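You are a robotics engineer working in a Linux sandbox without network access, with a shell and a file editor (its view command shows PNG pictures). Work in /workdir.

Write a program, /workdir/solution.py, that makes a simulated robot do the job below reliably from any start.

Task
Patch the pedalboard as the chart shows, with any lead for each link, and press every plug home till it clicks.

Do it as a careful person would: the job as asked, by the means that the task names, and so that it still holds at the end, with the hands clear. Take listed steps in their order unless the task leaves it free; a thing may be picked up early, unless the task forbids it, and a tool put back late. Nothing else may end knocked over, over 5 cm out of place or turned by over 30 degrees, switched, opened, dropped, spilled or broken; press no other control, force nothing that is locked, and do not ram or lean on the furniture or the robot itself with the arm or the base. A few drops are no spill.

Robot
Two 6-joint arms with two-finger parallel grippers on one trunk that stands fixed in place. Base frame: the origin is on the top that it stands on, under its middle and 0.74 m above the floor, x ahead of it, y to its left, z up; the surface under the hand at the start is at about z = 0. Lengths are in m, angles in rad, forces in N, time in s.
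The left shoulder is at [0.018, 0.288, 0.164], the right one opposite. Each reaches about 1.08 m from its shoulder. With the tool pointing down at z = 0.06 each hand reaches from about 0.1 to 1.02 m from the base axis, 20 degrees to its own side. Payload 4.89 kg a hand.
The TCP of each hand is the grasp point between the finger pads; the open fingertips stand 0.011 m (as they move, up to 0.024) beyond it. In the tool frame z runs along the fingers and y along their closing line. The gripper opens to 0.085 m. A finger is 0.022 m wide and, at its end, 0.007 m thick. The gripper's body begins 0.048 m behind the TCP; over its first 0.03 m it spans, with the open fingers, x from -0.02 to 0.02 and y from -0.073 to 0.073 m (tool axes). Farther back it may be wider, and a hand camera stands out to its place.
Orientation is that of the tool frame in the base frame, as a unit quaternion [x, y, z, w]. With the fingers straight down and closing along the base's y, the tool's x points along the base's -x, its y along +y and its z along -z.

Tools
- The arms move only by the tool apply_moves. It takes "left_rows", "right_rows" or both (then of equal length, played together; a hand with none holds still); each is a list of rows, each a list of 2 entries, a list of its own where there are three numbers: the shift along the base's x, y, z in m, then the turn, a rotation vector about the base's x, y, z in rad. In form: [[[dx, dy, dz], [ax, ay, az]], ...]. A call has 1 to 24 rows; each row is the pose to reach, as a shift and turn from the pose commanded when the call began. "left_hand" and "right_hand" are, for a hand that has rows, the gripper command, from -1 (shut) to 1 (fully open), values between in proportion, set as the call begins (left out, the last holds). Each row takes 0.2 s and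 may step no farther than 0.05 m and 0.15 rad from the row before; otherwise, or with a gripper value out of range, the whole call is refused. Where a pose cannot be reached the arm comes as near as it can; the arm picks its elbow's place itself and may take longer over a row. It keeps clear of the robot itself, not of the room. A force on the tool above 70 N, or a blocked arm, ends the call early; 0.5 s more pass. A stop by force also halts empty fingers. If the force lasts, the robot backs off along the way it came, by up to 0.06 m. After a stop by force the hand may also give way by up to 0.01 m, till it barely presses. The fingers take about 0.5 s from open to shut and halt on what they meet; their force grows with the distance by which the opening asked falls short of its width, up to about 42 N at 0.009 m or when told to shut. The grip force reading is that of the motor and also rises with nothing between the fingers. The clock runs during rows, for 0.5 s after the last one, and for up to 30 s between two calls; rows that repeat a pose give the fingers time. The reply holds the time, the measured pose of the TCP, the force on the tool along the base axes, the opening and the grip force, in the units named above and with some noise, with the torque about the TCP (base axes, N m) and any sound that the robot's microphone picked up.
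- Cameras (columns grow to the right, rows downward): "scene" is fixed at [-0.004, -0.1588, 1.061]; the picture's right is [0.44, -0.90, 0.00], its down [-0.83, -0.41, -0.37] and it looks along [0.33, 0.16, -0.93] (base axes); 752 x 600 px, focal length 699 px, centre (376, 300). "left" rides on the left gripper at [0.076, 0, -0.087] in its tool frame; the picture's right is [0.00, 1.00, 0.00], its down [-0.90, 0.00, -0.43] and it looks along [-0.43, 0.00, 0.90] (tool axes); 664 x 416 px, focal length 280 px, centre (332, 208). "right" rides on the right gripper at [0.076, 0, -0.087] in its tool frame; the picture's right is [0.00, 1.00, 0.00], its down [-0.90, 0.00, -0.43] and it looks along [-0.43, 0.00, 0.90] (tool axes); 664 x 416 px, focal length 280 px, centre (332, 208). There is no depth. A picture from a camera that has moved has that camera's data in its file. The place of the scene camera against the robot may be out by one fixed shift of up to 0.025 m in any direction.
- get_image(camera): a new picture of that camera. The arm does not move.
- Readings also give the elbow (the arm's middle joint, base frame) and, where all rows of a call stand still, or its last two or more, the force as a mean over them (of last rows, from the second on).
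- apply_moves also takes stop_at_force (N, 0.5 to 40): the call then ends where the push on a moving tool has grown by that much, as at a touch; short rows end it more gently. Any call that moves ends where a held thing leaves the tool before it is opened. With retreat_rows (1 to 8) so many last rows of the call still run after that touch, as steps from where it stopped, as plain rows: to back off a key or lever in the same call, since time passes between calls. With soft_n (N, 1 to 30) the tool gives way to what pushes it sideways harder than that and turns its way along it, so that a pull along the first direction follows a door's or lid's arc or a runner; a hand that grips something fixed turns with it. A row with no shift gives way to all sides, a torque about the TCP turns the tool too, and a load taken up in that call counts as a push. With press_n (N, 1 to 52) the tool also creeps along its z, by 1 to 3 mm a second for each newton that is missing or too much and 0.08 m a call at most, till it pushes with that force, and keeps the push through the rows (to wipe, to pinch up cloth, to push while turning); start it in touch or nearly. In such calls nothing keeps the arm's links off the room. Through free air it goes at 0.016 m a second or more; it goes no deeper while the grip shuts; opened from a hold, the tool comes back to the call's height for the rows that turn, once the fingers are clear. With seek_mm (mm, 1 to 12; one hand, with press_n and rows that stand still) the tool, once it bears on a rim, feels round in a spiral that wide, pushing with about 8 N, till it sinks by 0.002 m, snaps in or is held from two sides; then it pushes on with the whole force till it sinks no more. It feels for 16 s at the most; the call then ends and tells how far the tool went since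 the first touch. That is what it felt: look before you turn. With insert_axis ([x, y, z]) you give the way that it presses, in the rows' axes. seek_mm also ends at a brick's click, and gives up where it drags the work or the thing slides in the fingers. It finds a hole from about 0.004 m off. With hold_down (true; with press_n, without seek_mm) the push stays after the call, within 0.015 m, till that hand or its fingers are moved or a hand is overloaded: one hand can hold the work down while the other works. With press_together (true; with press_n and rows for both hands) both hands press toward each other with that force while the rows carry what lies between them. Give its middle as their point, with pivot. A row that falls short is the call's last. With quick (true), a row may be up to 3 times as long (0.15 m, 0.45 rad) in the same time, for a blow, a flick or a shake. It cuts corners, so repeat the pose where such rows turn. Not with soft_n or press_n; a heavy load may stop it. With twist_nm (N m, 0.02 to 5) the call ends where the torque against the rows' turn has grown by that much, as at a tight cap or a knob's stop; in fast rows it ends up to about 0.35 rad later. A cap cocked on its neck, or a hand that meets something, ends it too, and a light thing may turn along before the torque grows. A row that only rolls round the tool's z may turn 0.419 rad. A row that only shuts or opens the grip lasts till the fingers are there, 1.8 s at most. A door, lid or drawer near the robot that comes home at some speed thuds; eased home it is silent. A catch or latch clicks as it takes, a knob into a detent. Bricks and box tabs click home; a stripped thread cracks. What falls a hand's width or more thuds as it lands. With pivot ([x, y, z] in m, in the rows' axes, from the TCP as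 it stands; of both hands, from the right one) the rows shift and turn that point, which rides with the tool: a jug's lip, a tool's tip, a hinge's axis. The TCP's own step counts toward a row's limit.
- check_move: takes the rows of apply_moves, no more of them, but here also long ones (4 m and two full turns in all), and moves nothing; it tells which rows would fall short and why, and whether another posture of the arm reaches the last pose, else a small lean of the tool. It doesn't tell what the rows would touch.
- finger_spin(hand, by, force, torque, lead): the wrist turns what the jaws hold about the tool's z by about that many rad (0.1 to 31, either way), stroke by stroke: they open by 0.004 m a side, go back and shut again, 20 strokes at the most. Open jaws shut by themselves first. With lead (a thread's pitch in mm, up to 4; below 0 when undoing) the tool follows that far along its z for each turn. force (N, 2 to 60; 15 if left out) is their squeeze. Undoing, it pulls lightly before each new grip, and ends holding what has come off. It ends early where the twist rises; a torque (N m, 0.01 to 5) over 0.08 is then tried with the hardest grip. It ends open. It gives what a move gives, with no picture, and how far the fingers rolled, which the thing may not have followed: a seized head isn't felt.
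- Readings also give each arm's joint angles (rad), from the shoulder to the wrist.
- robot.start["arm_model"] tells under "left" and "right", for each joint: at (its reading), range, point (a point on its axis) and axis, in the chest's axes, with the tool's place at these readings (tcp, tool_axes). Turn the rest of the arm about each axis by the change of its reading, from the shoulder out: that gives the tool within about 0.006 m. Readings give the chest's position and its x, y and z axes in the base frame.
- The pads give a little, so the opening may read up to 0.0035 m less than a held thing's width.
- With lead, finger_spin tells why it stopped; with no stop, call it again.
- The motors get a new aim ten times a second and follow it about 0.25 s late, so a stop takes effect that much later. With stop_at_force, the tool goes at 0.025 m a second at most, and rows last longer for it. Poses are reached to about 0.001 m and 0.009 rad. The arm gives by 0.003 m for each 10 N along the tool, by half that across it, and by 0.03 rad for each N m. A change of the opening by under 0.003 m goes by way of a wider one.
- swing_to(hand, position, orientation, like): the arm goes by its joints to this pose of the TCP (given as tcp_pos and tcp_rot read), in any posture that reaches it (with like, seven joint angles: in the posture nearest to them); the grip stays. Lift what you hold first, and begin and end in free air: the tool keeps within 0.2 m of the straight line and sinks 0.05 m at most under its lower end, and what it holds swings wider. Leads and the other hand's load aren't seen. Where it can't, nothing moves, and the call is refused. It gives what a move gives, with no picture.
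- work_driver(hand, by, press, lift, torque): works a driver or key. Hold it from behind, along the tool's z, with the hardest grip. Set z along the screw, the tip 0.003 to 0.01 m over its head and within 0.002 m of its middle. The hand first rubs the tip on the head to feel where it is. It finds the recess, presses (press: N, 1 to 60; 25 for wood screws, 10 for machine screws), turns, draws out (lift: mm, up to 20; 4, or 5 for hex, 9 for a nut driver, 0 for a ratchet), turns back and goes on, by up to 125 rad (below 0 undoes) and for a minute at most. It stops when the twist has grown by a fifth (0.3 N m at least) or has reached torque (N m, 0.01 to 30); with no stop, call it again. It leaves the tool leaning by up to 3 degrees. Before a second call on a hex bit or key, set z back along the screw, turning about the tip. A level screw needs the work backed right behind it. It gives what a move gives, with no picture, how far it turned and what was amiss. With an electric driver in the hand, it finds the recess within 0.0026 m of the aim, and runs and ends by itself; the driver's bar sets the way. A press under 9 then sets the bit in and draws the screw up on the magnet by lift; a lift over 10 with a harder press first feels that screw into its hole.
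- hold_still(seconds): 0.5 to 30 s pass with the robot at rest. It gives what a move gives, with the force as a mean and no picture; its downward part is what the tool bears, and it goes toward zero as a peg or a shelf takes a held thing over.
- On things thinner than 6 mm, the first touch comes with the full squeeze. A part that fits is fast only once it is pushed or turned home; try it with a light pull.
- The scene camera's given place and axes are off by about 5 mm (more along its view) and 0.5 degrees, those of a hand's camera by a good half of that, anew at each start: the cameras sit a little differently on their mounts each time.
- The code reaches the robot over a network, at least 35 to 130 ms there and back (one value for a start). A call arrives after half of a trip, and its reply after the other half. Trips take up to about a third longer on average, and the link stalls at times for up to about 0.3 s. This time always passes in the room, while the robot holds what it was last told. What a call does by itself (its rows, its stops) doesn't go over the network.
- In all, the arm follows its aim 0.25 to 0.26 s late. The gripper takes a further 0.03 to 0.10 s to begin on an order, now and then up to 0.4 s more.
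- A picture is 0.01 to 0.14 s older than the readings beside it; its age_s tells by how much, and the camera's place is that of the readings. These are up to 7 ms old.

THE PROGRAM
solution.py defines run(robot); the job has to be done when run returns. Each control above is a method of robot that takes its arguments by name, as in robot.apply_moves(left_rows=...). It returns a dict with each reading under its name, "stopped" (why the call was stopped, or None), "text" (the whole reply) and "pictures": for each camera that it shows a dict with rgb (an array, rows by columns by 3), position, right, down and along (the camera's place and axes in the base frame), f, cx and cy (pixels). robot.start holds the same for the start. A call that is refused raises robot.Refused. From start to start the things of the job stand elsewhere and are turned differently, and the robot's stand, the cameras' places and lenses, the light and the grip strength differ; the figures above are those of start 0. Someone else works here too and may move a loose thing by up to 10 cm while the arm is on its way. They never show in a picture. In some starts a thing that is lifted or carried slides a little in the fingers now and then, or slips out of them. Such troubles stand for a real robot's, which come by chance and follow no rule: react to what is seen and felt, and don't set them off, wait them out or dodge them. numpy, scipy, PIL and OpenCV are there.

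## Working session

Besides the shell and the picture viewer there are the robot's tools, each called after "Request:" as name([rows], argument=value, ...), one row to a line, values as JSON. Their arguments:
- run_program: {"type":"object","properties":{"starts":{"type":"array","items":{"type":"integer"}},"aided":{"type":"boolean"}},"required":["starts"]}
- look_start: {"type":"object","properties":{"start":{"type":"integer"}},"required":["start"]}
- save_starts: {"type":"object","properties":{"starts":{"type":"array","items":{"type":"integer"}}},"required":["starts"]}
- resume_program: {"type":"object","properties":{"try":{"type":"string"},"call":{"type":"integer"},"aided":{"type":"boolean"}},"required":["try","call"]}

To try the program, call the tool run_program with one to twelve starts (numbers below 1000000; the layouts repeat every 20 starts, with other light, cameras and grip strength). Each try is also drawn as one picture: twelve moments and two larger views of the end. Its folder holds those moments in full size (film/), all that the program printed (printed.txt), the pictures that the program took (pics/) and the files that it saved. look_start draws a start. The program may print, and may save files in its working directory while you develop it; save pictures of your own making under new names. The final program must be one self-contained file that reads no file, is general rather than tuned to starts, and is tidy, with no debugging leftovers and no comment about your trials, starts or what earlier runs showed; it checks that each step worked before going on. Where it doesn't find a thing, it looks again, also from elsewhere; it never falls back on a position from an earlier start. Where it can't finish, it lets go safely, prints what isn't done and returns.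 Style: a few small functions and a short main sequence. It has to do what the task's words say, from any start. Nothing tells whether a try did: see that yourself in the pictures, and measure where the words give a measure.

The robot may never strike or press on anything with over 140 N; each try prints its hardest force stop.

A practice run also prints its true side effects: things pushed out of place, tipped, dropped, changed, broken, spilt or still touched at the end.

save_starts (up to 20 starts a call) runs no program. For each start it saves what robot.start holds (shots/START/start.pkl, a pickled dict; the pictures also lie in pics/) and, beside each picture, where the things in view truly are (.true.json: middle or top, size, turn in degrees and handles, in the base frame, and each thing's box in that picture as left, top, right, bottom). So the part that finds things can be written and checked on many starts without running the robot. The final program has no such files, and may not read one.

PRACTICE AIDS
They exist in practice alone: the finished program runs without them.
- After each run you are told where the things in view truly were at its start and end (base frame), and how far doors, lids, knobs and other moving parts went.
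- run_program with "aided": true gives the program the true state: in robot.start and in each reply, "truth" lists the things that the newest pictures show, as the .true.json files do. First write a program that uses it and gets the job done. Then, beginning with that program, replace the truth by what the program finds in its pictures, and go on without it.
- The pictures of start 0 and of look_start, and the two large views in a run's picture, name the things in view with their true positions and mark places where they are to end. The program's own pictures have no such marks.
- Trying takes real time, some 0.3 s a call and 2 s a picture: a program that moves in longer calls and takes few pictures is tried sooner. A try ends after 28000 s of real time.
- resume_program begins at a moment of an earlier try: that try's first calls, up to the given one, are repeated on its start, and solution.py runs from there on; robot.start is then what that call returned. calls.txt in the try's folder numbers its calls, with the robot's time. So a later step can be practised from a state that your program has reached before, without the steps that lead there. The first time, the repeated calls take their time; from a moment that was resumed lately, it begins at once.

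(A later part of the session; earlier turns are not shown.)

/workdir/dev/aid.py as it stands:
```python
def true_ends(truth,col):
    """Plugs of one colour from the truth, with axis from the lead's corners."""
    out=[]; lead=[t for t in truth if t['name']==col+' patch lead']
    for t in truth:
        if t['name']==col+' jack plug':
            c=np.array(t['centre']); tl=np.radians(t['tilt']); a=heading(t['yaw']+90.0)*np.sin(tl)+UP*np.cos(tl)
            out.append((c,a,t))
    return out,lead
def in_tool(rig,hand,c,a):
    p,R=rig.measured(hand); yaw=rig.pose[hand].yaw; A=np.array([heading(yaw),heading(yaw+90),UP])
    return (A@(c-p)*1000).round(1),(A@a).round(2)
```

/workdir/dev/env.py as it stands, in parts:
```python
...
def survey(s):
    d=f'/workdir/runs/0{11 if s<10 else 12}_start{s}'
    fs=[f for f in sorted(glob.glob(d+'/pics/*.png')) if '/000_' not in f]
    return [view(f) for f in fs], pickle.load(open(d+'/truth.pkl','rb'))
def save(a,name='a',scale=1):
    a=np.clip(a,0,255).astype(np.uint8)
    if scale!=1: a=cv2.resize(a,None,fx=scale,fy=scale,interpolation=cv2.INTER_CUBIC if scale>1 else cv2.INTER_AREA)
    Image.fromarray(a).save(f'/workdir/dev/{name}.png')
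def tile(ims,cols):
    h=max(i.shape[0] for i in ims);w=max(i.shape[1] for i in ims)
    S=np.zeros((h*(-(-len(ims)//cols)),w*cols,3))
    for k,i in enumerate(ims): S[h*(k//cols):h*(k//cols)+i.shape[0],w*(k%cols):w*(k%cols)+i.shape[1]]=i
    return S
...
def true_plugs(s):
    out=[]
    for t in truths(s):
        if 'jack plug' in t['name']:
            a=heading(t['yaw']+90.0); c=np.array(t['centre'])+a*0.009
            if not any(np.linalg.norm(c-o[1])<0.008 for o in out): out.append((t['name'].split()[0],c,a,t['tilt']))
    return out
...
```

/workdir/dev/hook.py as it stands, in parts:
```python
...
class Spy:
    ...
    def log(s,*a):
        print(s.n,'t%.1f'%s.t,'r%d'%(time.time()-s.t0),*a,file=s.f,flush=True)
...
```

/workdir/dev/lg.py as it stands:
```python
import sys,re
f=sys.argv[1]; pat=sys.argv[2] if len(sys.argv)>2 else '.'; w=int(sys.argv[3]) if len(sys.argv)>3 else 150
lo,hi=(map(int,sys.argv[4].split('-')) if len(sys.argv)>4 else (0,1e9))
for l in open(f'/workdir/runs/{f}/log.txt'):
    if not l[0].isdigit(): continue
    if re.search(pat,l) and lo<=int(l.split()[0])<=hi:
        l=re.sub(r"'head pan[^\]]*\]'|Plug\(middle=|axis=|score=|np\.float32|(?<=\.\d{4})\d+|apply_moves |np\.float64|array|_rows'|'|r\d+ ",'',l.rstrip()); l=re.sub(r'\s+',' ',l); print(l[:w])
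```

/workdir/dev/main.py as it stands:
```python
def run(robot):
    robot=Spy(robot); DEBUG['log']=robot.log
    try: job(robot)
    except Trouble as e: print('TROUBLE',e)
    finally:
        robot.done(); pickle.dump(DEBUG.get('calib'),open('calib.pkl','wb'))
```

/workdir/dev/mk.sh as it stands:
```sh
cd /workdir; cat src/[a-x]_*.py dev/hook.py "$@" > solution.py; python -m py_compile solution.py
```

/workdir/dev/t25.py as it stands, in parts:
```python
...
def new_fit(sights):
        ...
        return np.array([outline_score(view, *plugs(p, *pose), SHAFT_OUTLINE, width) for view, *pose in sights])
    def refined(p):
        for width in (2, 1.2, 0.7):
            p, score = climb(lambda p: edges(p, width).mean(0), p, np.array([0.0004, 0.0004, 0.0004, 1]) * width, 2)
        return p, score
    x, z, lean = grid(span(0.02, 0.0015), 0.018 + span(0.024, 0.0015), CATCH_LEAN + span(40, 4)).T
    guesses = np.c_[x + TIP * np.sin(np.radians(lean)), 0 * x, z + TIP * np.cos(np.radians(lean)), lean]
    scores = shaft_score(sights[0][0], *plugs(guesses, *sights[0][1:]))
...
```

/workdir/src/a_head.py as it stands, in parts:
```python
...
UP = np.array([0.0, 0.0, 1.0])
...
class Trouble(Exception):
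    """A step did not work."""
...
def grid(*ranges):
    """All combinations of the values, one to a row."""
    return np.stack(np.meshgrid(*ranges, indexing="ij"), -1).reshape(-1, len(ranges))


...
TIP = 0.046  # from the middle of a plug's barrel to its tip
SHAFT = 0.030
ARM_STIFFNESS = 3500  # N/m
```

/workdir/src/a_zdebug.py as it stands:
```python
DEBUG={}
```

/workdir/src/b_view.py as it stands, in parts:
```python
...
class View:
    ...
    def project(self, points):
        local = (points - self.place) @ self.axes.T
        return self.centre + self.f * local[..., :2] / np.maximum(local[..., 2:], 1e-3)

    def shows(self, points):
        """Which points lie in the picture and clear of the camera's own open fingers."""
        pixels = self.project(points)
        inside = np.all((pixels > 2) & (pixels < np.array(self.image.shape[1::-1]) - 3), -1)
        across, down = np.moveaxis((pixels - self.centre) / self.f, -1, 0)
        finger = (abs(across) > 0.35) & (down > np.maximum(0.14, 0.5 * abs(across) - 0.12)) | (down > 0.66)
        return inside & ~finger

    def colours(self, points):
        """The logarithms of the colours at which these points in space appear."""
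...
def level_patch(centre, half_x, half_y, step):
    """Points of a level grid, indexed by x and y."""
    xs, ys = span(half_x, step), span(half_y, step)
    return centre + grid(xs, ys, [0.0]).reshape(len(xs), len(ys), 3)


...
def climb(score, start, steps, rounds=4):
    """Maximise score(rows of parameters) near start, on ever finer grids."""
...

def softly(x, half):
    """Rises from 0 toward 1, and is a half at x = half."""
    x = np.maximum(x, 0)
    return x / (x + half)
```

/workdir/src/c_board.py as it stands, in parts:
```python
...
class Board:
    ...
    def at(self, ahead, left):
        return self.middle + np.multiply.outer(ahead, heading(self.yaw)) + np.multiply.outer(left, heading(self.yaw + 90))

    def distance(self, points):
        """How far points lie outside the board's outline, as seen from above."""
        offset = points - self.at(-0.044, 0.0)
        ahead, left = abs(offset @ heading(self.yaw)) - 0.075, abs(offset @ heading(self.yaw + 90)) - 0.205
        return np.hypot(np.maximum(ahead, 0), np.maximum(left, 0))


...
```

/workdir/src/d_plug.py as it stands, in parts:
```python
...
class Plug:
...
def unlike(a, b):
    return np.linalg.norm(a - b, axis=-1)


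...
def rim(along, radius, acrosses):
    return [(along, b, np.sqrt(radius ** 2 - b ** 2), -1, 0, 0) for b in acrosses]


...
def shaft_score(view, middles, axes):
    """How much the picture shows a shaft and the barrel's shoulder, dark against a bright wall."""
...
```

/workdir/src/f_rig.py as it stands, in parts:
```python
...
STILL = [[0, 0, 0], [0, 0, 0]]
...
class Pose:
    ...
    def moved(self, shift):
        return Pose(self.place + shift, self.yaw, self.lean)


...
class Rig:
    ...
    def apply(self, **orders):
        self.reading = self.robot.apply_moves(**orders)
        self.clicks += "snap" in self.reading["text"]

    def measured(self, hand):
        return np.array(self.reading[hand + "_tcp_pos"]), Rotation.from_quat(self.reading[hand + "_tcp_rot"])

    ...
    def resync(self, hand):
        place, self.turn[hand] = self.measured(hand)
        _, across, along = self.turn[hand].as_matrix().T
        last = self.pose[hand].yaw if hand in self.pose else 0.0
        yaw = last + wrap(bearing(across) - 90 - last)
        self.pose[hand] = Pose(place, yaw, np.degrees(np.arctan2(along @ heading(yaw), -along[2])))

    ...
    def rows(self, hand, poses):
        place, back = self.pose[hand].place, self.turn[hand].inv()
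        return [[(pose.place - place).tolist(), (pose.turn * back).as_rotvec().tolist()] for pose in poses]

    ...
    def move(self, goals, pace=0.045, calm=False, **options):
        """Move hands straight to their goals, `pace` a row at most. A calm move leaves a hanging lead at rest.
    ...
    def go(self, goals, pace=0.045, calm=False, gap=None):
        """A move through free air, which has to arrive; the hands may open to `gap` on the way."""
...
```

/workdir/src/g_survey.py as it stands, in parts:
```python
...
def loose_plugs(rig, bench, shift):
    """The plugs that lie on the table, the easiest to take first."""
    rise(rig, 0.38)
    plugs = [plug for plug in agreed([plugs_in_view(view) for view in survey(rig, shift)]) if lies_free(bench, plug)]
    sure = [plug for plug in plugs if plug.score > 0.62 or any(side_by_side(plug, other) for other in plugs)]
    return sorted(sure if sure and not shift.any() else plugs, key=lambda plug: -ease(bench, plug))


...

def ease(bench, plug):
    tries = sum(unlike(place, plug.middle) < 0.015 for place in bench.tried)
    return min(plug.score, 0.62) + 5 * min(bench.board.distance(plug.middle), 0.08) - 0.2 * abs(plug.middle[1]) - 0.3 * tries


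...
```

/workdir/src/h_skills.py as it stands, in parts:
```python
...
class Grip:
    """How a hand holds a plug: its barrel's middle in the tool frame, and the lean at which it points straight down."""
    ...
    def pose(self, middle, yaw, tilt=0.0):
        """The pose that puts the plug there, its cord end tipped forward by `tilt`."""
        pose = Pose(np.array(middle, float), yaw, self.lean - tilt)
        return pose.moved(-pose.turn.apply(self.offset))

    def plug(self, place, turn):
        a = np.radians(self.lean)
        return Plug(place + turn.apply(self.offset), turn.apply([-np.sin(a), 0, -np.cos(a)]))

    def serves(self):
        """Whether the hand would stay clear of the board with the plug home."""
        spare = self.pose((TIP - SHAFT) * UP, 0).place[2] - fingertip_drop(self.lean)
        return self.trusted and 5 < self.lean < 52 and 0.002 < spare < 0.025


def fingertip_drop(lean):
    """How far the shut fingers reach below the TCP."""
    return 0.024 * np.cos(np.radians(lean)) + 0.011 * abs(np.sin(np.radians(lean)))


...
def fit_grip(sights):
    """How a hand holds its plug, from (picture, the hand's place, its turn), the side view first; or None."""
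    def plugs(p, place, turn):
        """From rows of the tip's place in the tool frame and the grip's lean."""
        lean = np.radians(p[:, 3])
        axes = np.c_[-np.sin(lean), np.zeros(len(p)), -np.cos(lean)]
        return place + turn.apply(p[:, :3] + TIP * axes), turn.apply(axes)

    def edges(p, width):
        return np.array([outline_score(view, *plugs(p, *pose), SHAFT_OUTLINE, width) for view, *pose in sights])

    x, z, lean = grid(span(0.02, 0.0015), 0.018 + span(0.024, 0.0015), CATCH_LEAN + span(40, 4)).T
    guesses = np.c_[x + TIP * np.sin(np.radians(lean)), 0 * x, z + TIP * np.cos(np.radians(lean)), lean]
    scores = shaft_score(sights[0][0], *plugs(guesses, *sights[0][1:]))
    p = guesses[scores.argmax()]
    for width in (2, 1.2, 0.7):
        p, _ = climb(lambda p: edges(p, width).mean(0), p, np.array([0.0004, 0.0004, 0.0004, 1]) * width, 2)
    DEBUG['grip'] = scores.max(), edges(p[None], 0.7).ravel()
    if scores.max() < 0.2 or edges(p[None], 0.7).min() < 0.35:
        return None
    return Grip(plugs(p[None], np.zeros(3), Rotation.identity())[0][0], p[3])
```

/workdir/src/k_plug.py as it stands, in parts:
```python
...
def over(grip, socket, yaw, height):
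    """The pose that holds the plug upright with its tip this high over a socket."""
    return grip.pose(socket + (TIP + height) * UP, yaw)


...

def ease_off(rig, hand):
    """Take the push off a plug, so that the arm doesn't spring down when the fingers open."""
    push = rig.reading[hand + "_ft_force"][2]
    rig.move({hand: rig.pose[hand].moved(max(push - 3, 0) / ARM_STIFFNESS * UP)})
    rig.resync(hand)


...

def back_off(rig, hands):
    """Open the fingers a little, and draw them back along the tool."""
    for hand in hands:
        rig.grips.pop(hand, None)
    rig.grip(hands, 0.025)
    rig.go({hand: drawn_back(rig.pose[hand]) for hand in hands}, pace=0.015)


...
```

View /workdir/dev/a.png

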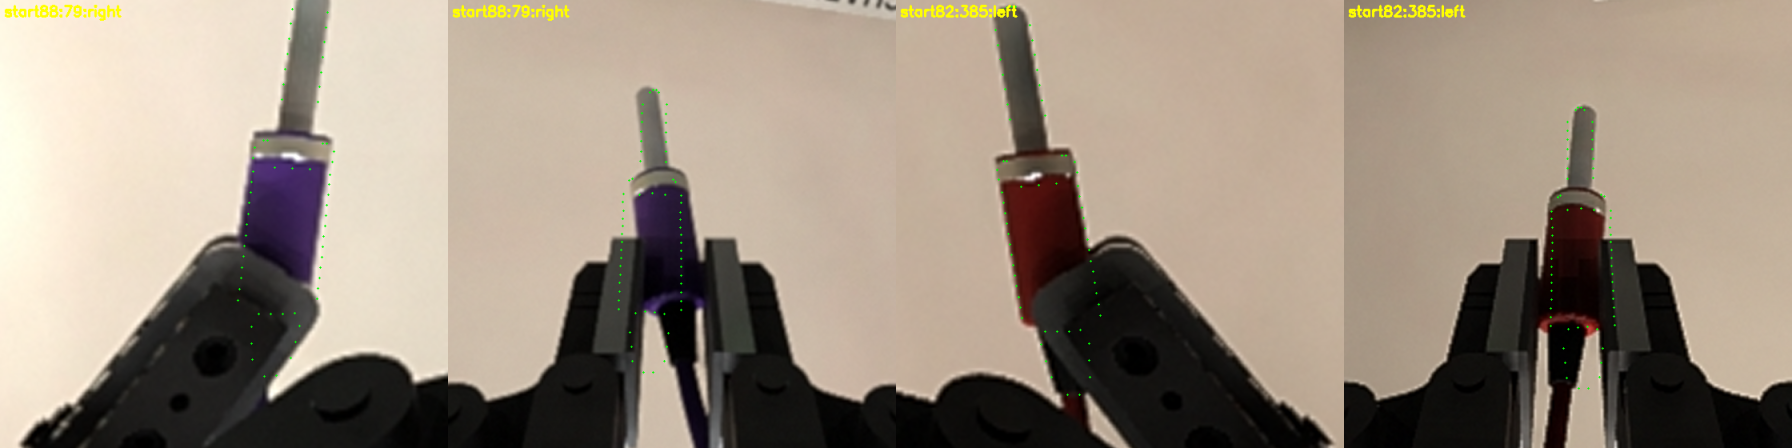

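```bash
cd /workdir && export OMP_NUM_THREADS=1 OPENBLAS_NUM_THREADS=1 && cat > dev/t26.py <<'E'
exec(open('/workdir/dev/env.py').read())
import re
R=[]
for d in sorted(glob.glob('/workdir/runs/'+sys.argv[1])):
    for l in open(d+'/log.txt'):
        if ' grips {' in l:
            for m in re.finditer(r'offset=array\((\[[^\]]*\])\), lean=(?:np.float64\()?(-?[\d.]+)',l):
                g=Grip(np.array(eval(m[1])),float(m[2]))
                spare=g.pose((TIP-SHAFT)*UP,0).place[2]-fingertip_drop(g.lean)
                ahead=g.pose(np.zeros(3),0).place[0]
                R.append((spare*1e3,g.lean,ahead*1e3,*g.offset*1e3))
R=np.array(R); print(len(R)); print(np.percentile(R,[0,1,5,25,50,75,95,99,100],axis=0).round(1)); print(R[np.argsort(-R[:,0])[:8]].round(1)); print(R[np.argsort(R[:,0])[:8]].round(1))
E
python dev/t26.py '02[056]_*'; python dev/lg.py 026_start94 'home depth|stop_at_force.: (28|38)|ease_off' 330 | sed 's/the force on the tool changed.*lies//' | cut -c1-220 | head -40
```

```text
218
[[ -7.4  13.6 -18.3  -8.7  -4.9   9.9]
 [  3.   24.  -16.8  -4.6  -1.1  10.3]
 [  6.6  27.4 -14.   -1.2  -0.7  13.1]
 [  8.1  31.   -6.5   5.4  -0.2  15.7]
 [  9.1  33.5  -3.8   7.4   0.2  17.8]
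 [ 10.2  37.1  -1.3   9.9   0.4  20.4]
 [ 13.3  42.4   2.5  13.4   0.8  24.7]
 [ 15.5  50.4   5.1  14.7   1.   27.7]
 [ 17.6  68.9   6.6  15.7   2.9  31.3]]
[[ 17.6  31.9 -14.6   2.2  -4.9  31.3]
 [ 17.5  68.9 -13.7  14.1  -0.7  20.1]
 [ 15.5  49.9  -3.4  15.7  -0.8  17.7]
 [ 15.4  42.8  -1.2  15.7  -0.1  18.8]
 [ 15.3  29.9 -15.6  -0.8   2.9  30. ]
 [ 14.9  31.2 -12.    2.8   0.1  27.7]
 [ 14.4  24.9  -3.3   7.5  -0.1  23.9]
 [ 14.1  38.   -4.2  11.3  -0.4  21.3]]
[[ -7.4  47.2 -13.8  -8.7   0.3  10.8]
 [ -0.   48.3  -6.4   1.8   0.6  10.2]
 [  2.5  31.4  -6.2   1.4  -0.3  14.1]
 [  5.4  32.2   1.4   9.5   0.1  12.4]
 [  5.5  31.2   1.    9.    0.1  12.9]
 [  5.7  33.3   5.7  13.4   0.4  10.1]
 [  5.8  27.5  -0.8   6.7   0.8  14.7]
 [  5.9  37.4  -1.5   8.3   0.   13.3]]
97 t142.4 press_home {left: 6, stop_at_force: 28} [heard: snap] | l [0.3132 0.1191 0.0961] F[3.1, 0.0, 21.4] g0.0135
97 t142.4 home depth 0.0293 1
98 t143.3 ease_off {left: 1} | l [0.3132 0.1188 0.0961] F[4.7, 3.1, 10.2] g0.0135
103 t149.3 press_home {right: 7, stop_at_force: 28} [heard: snap] | r [ 0.3059 -0.0706 0.098 ] F[-0.6, -5.4, 24.1] g0.0135
103 t149.3 home depth 0.0303 1
104 t150.2 ease_off {right: 1} | r [ 0.306 -0.0707 0.098 ] F[-1.1, -1.7, 9.3] g0.0135
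174 t253.9 press_home {left: 7, stop_at_force: 28} stopped in row 7 (left hand):  on the rows line, as far along as the tool got [heard: snap, "stopped in row 7 (left hand): the force on the tool changed by as much as wa
174 t253.9 home depth 0.0304 1
175 t254.7 ease_off {left: 1} | l [0.3112 0.1634 0.0965] F[5.3, 1.5, 0.5] g0.0135
180 t261.0 press_home {right: 7, stop_at_force: 28} [heard: snap] | r [ 0.3007 -0.0373 0.0986] F[-0.1, -7.8, 22.7] g0.0138
180 t261.0 home depth 0.0312 1
181 t261.9 ease_off {right: 1} | r [ 0.3009 -0.0375 0.0987] F[5.6, -8.6, 9.3] g0.0138
269 t360.1 press_home {left: 7, stop_at_force: 28} [heard: snap] | l [0.299 0.1981 0.1024] F[0.6, 1.8, 18.1] g0.0138
269 t360.1 home depth 0.0308 1
270 t361.0 ease_off {left: 1} | l [0.2991 0.1977 0.1024] F[1.7, 1.8, 8.2] g0.0138
275 t366.9 press_home {right: 7, stop_at_force: 28} [heard: snap] | r [0.3078 0.008 0.0962] F[1.1, -3.2, 19.1] g0.0136
275 t366.9 home depth 0.0299 1
276 t367.9 ease_off {right: 1} | r [0.3083 0.0073 0.0959] F[0.0, -1.1, 8.2] g0.0136
410 t497.7 press_home {left: 8, stop_at_force: 28} stopped in row 8 (left hand):  on the rows line, as far along as the tool got [heard: snap, "stopped in row 8 (left hand): the force on the tool changed by as much as wa
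410 t497.7 home depth 0.0303 1
411 t498.6 ease_off {left: 1} | l [0.3131 0.2396 0.0986] F[-0.2, 1.3, 3.3] g0.0136
416 t504.7 press_home {right: 7, stop_at_force: 28} [heard: snap] | r [0.307 0.0401 0.1002] F[-3.7, -4.6, 18.7] g0.0138
416 t504.7 home depth 0.0309 1
417 t505.5 ease_off {right: 1} | r [0.3069 0.0401 0.1002] F[0.2, -3.9, 9.7] g0.0138
566 t637.2 press_home {left: 5, stop_at_force: 28} stopped in row 5 (left hand):  on the rows line, as far along as the tool got [heard: snap, "stopped in row 5 (left hand): the force on the tool changed by as much as wa
566 t637.2 home depth 0.0273 1
567 t638.0 ease_off {left: 1} | l [0.3166 0.2751 0.0984] F[-2.3, 4.9, 3.9] g0.0137
572 t644.0 press_home {right: 7, stop_at_force: 28} [heard: snap] | r [0.3076 0.0836 0.0973] F[-0.1, -2.2, 19.1] g0.0135
572 t644.0 home depth 0.0307 1
573 t644.8 ease_off {right: 1} | r [0.3076 0.0836 0.0973] F[-0.8, -1.5, 12.4] g0.0135
```

```bash
cd /workdir && export OMP_NUM_THREADS=1 OPENBLAS_NUM_THREADS=1 && python - <<'E'
import re
def sub(f,a,b):
    s=open(f).read(); assert s.count(a)==1,(f,a,s.count(a)); open(f,'w').write(s.replace(a,b))
sub('src/h_skills.py','''    x, z, lean = grid(''','''    def refined(p):
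        for width in (2, 1.2, 0.7):
            p, score = climb(lambda p: edges(p, width).mean(0), p, np.array([0.0004, 0.0004, 0.0004, 1]) * width, 2)
        return score, p

    x, z, lean = grid(''')
sub('src/h_skills.py','''    scores = shaft_score(sights[0][0], *plugs(guesses, *sights[0][1:]))
    p = guesses[scores.argmax()]
    for width in (2, 1.2, 0.7):
        p, _ = climb(lambda p: edges(p, width).mean(0), p, np.array([0.0004, 0.0004, 0.0004, 1]) * width, 2)
    DEBUG['grip'] = scores.max(), edges(p[None], 0.7).ravel()
    if scores.max() < 0.2 or edges(p[None], 0.7).min() < 0.35:
        return None
''','''    guesses = best(guesses, shaft_score(sights[0][0], *plugs(guesses, *sights[0][1:])), 300)
    _, p = max(map(refined, best(guesses, edges(guesses, 2).mean(0), 4)), key=lambda fit: fit[0])
    DEBUG['log']('edges', edges(p[None], 0.7).ravel())
    if edges(p[None], 0.7).min() < 0.6:
        return None
''')
sub('src/h_skills.py','0.002 < spare < 0.025','0.003 < spare < 0.015')
sub('src/b_view.py','''def softly(''','''def best(rows, scores, count):
    return rows[np.argsort(-scores)[:count]]


def softly(''')
sub('src/a_zdebug.py','DEBUG={}',"DEBUG={'log':lambda *a:None}")
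sub('src/g_survey.py','key=lambda plug: -ease(bench, plug))','key=lambda plug: -ease(bench, plug, sure))')
sub('src/g_survey.py','''def ease(bench, plug):
    tries = sum(unlike(place, plug.middle) < 0.015 for place in bench.tried)
    return min(plug.score, 0.62) + 5 * min(bench.board.distance(plug.middle), 0.08) - 0.2 * abs(plug.middle[1]) - 0.3 * tries
''','''def hooks(plug, other):
    """Whether the other plug lies in the loop of this one's cord, which would drag it along when lifted."""
    offsets = other.at(np.array([-TIP, 0.0])) - plug.middle
    along, across = offsets @ plug.axis, np.cross(offsets, plug.axis) @ UP
    return np.any((0.04 < along) & (along < 0.26) & (abs(across) < 0.075))


def ease(bench, plug, others):
    tries = sum(unlike(place, plug.middle) < 0.015 for place in bench.tried)
    covered = any(hooks(plug, other) for other in others)
    room = min(bench.board.distance(plug.middle), 0.08)
    return min(plug.score, 0.62) + 5 * room - 0.2 * abs(plug.middle[1]) - 0.3 * tries - 0.6 * covered
''')
E
cat > dev/t27.py <<'E'
exec(open('/workdir/dev/env.py').read())
for s in range(20):
    P=[(n,Plug(c,a)) for n,c,a,t in true_plugs(s)]
    H=[(n,m,p.middle[:2].round(2)) for n,p in P for m,o in P if hooks(p,o)]
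    print(s,len(P),*['%s>%s'%h[:2] for h in H])
E
python dev/t27.py; sed -n 1,40p dev/aid.py
```

```text
0 10 red>yellow red>yellow red>yellow purple>grey
1 10
2 10 grey>purple grey>purple grey>purple
3 10 yellow>red yellow>red purple>grey purple>grey purple>pink purple>grey purple>grey purple>pink purple>pink pink>grey pink>grey pink>grey
4 10 yellow>red purple>grey purple>grey purple>grey pink>grey
5 10 yellow>red grey>pink grey>pink grey>pink grey>pink
6 10 red>yellow pink>purple grey>purple
7 10 red>yellow red>yellow grey>purple
8 10 yellow>red pink>grey
9 10 purple>grey purple>grey purple>grey grey>pink yellow>red yellow>red yellow>red yellow>red
10 10 red>yellow purple>grey purple>grey purple>grey pink>grey pink>grey pink>grey
11 10 yellow>red purple>grey purple>grey purple>grey purple>grey
12 10 yellow>red yellow>red yellow>red yellow>red grey>pink
13 10 yellow>red purple>grey purple>grey purple>grey grey>pink
14 10 purple>grey purple>grey purple>grey purple>grey
15 10 red>yellow pink>grey pink>grey pink>grey
16 10 grey>pink grey>pink grey>pink red>yellow red>yellow red>yellow
17 10 yellow>red purple>grey purple>grey purple>grey
18 10 grey>purple grey>pink
19 10 red>yellow red>yellow red>yellow red>yellow
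def true_ends(truth,col):
    """Plugs of one colour from the truth, with axis from the lead's corners."""
    out=[]; lead=[t for t in truth if t['name']==col+' patch lead']
    for t in truth:
        if t['name']==col+' jack plug':
            c=np.array(t['centre']); tl=np.radians(t['tilt']); a=heading(t['yaw']+90.0)*np.sin(tl)+UP*np.cos(tl)
            out.append((c,a,t))
    return out,lead
def in_tool(rig,hand,c,a):
    p,R=rig.measured(hand); yaw=rig.pose[hand].yaw; A=np.array([heading(yaw),heading(yaw+90),UP])
    return (A@(c-p)*1000).round(1),(A@a).round(2)
```

```bash
cd /workdir && export OMP_NUM_THREADS=1 OPENBLAS_NUM_THREADS=1 && cat > dev/t28.py <<'E'
exec(open('/workdir/dev/env.py').read())
ims=[]
for s in map(int,sys.argv[1:]):
    V,_=survey(s); V=V[:6]
    pts=level_patch(np.array([0.36,0,0.003]),0.32,0.62,0.0014)[::-1,::-1]
    out=np.zeros(pts.shape); bestd=np.full(pts.shape[:2],9.)
    for v in V:
        d=np.linalg.norm((v.project(pts)-v.centre)/v.f*[0.6,1],axis=-1)+9*~v.shows(pts)
        m=d<bestd; out[m]=(np.exp(v.colours(pts))-15)[m]; bestd[m]=d[m]
    out=np.ascontiguousarray(out)
    for n,c,a,t in true_plugs(s):
        px=lambda p:(int((0.62-p[1])/0.0014),int((0.68-p[0])/0.0014))
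        cv2.circle(out,px(c),3,(0,255,0),-1)
    cv2.putText(out,str(s),(5,25),0,0.9,(255,255,0),2); ims.append(out)
save(tile(ims,2))
E
python dev/t28.py 12 9 5 14 19 3
```

```text
(no output)
```

View /workdir/dev/a.png

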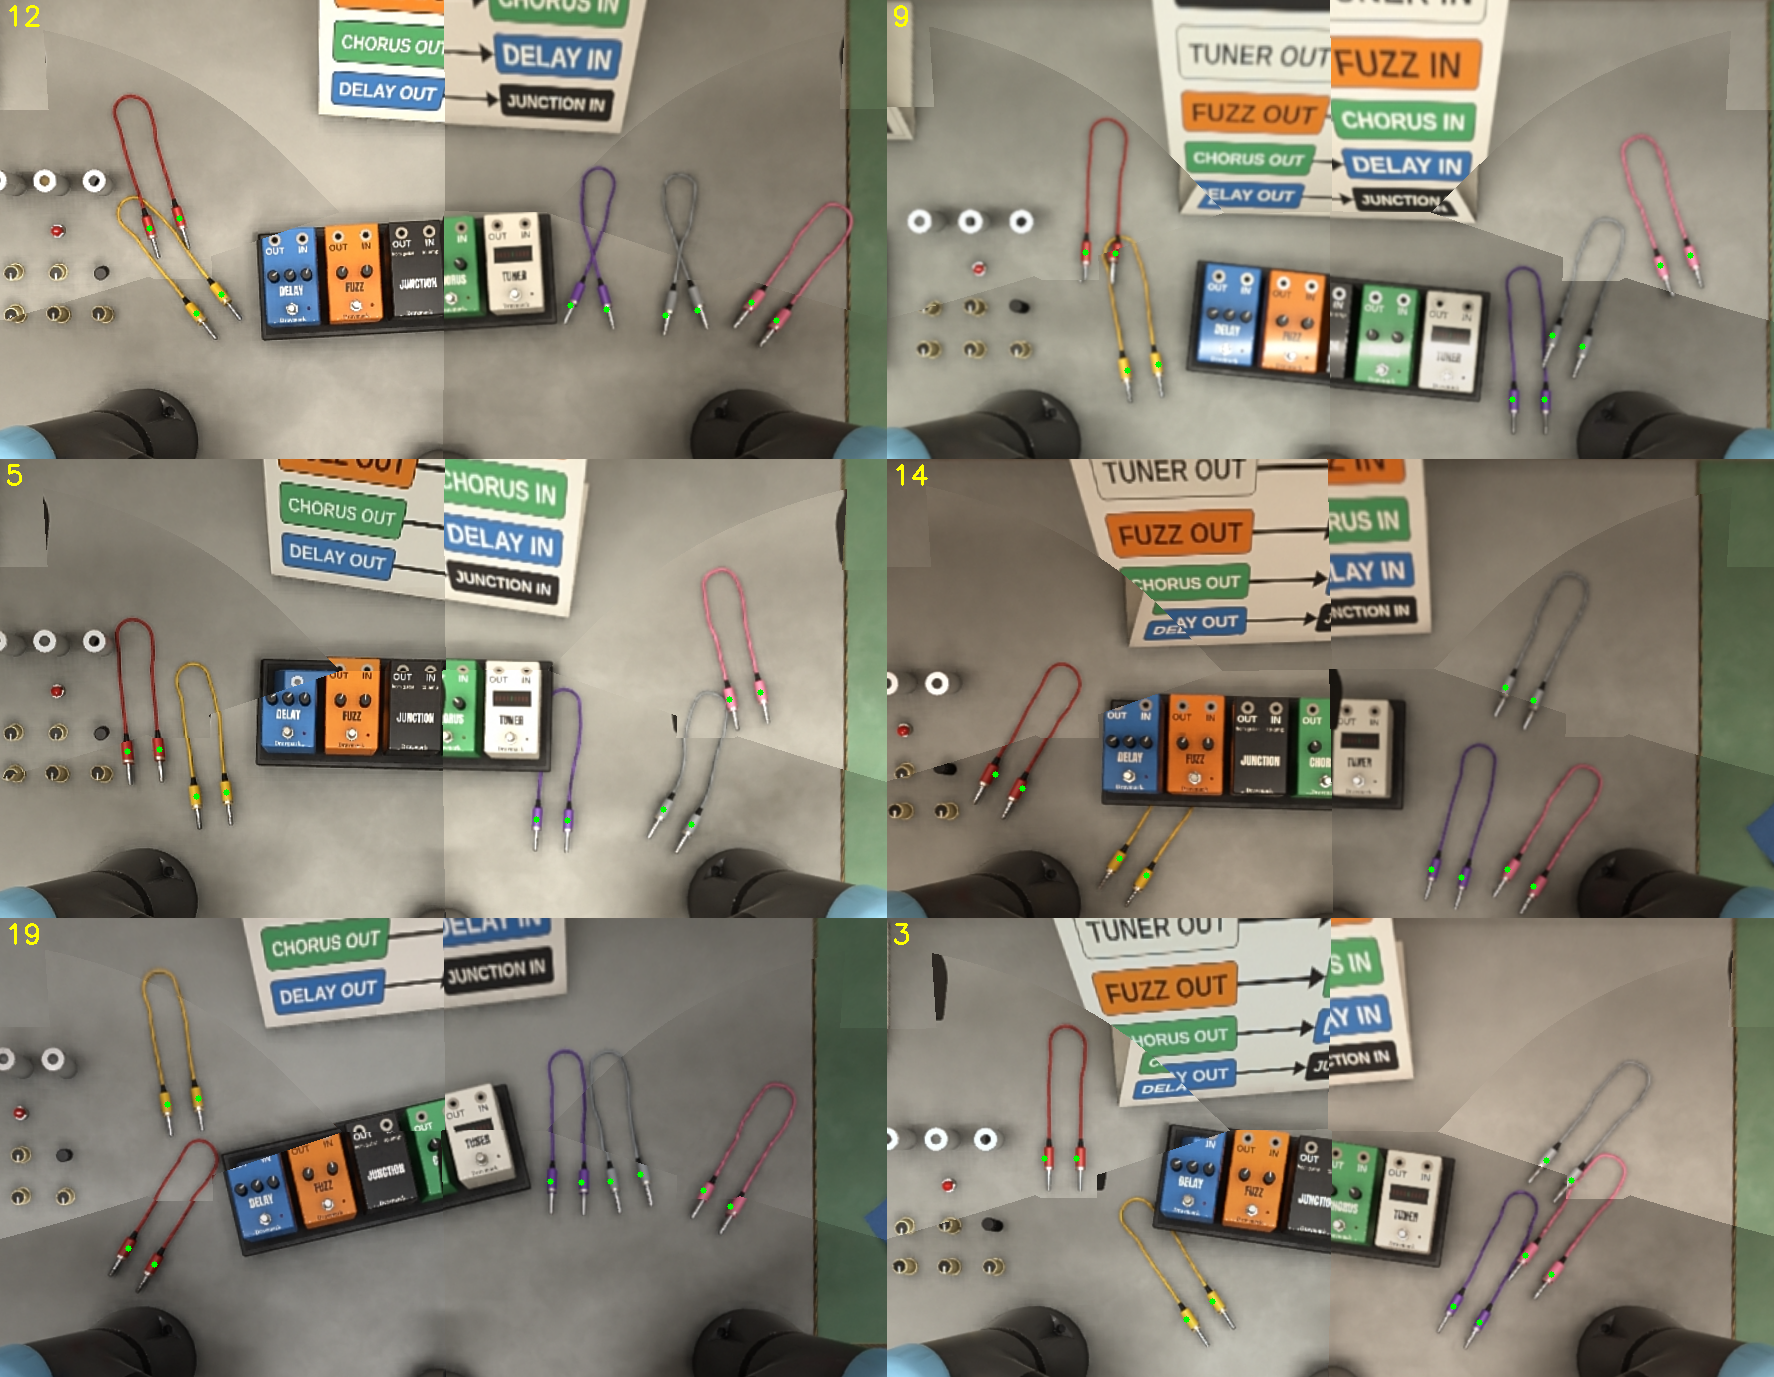

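```bash
cd /workdir && export OMP_NUM_THREADS=1 OPENBLAS_NUM_THREADS=1 && python - <<'E'
import re
def sub(f,a,b):
    s=open(f).read(); assert s.count(a)==1,(f,a,s.count(a)); open(f,'w').write(s.replace(a,b))
sub('src/g_survey.py','(along < 0.26) & (abs(across) < 0.075)','(along < 0.21) & (abs(across) < 0.065)')
s=open('src/k_plug.py').read()
a=s.index('def ease_off'); b=s.index('def back_off')
s=s[:a]+'''def depth_in(rig, hand, socket):
    """How far the tip of the plug in this hand is below the socket's mouth."""
    return socket[2] - rig.grips[hand].plug(*rig.measured(hand)).at(-TIP)[2]


def enter(rig, hand, socket, yaw):
    """Guide the plug's tip into its socket, feeling round for it if it meets the rim."""
    grip = rig.grips[hand]
    rig.go({hand: over(grip, socket, yaw, 0.004)}, pace=0.01)
    rig.resync(hand)
    rig.go({hand: over(grip, socket, yaw, 0.003)})
    rig.move({hand: over(grip, socket, yaw, -0.012)}, pace=0.003, stop_at_force=8)
    DEBUG['log']('depth', depth_in(rig, hand, socket))
    if depth_in(rig, hand, socket) < 0.006:
        rig.apply(**{hand + "_rows": [STILL] * 3}, press_n=10, seek_mm=5, insert_axis=[0, 0, -1])
        rig.resync(hand)
        DEBUG['log']('sought depth', depth_in(rig, hand, socket))
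    if depth_in(rig, hand, socket) < 0.006:
        raise Trouble("the plug did not enter its socket")


def press(rig, hand, socket, force):
    """Push the plug down with this force; then ease off, so that the arm doesn't spring down when the fingers open."""
    travel = max(SHAFT - depth_in(rig, hand, socket), 0) + force / ARM_STIFFNESS
    rig.move({hand: rig.pose[hand].moved(-travel * UP)}, pace=0.004, stop_at_force=force)
    DEBUG['log']('home depth', depth_in(rig, hand, socket), rig.clicks)
    push = rig.reading[hand + "_ft_force"][2]
    rig.move({hand: rig.pose[hand].moved(max(push - 3, 0) / ARM_STIFFNESS * UP)})
    rig.resync(hand)


def press_home(rig, hand, socket, yaw):
    """Press the plug in till it clicks, and once more, since the click may come before it is seated."""
    clicks = rig.clicks
    enter(rig, hand, socket, yaw)
    for force in (28, 36, 40):
        press(rig, hand, socket, force)
        if rig.clicks > clicks:
            press(rig, hand, socket, 22)
            if depth_in(rig, hand, socket) > SHAFT - 0.005:
                return
    raise Trouble("the plug did not click home")


'''+s[b:]
open('src/k_plug.py','w').write(s)
E
python dev/t27.py | cut -c1-100 | head -20; sh dev/mk.sh dev/main.py
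```

```text
0 10 red>yellow red>yellow red>yellow
1 10
2 10 grey>purple grey>purple grey>purple
3 10 purple>grey purple>grey purple>pink purple>grey purple>grey purple>pink purple>pink pink>grey p
4 10 yellow>red purple>grey purple>grey purple>grey pink>grey
5 10 yellow>red grey>pink grey>pink grey>pink grey>pink
6 10 red>yellow pink>purple grey>purple
7 10 grey>purple
8 10 yellow>red pink>grey
9 10 purple>grey purple>grey purple>grey grey>pink yellow>red yellow>red yellow>red
10 10 red>yellow purple>grey purple>grey pink>grey pink>grey
11 10 yellow>red purple>grey purple>grey purple>grey purple>grey
12 10 yellow>red yellow>red yellow>red yellow>red grey>pink
13 10 purple>grey purple>grey grey>pink
14 10
15 10 pink>grey pink>grey pink>grey
16 10 grey>pink grey>pink grey>pink red>yellow red>yellow red>yellow
17 10 purple>grey
18 10 grey>purple grey>pink
19 10 red>yellow red>yellow red>yellow
```

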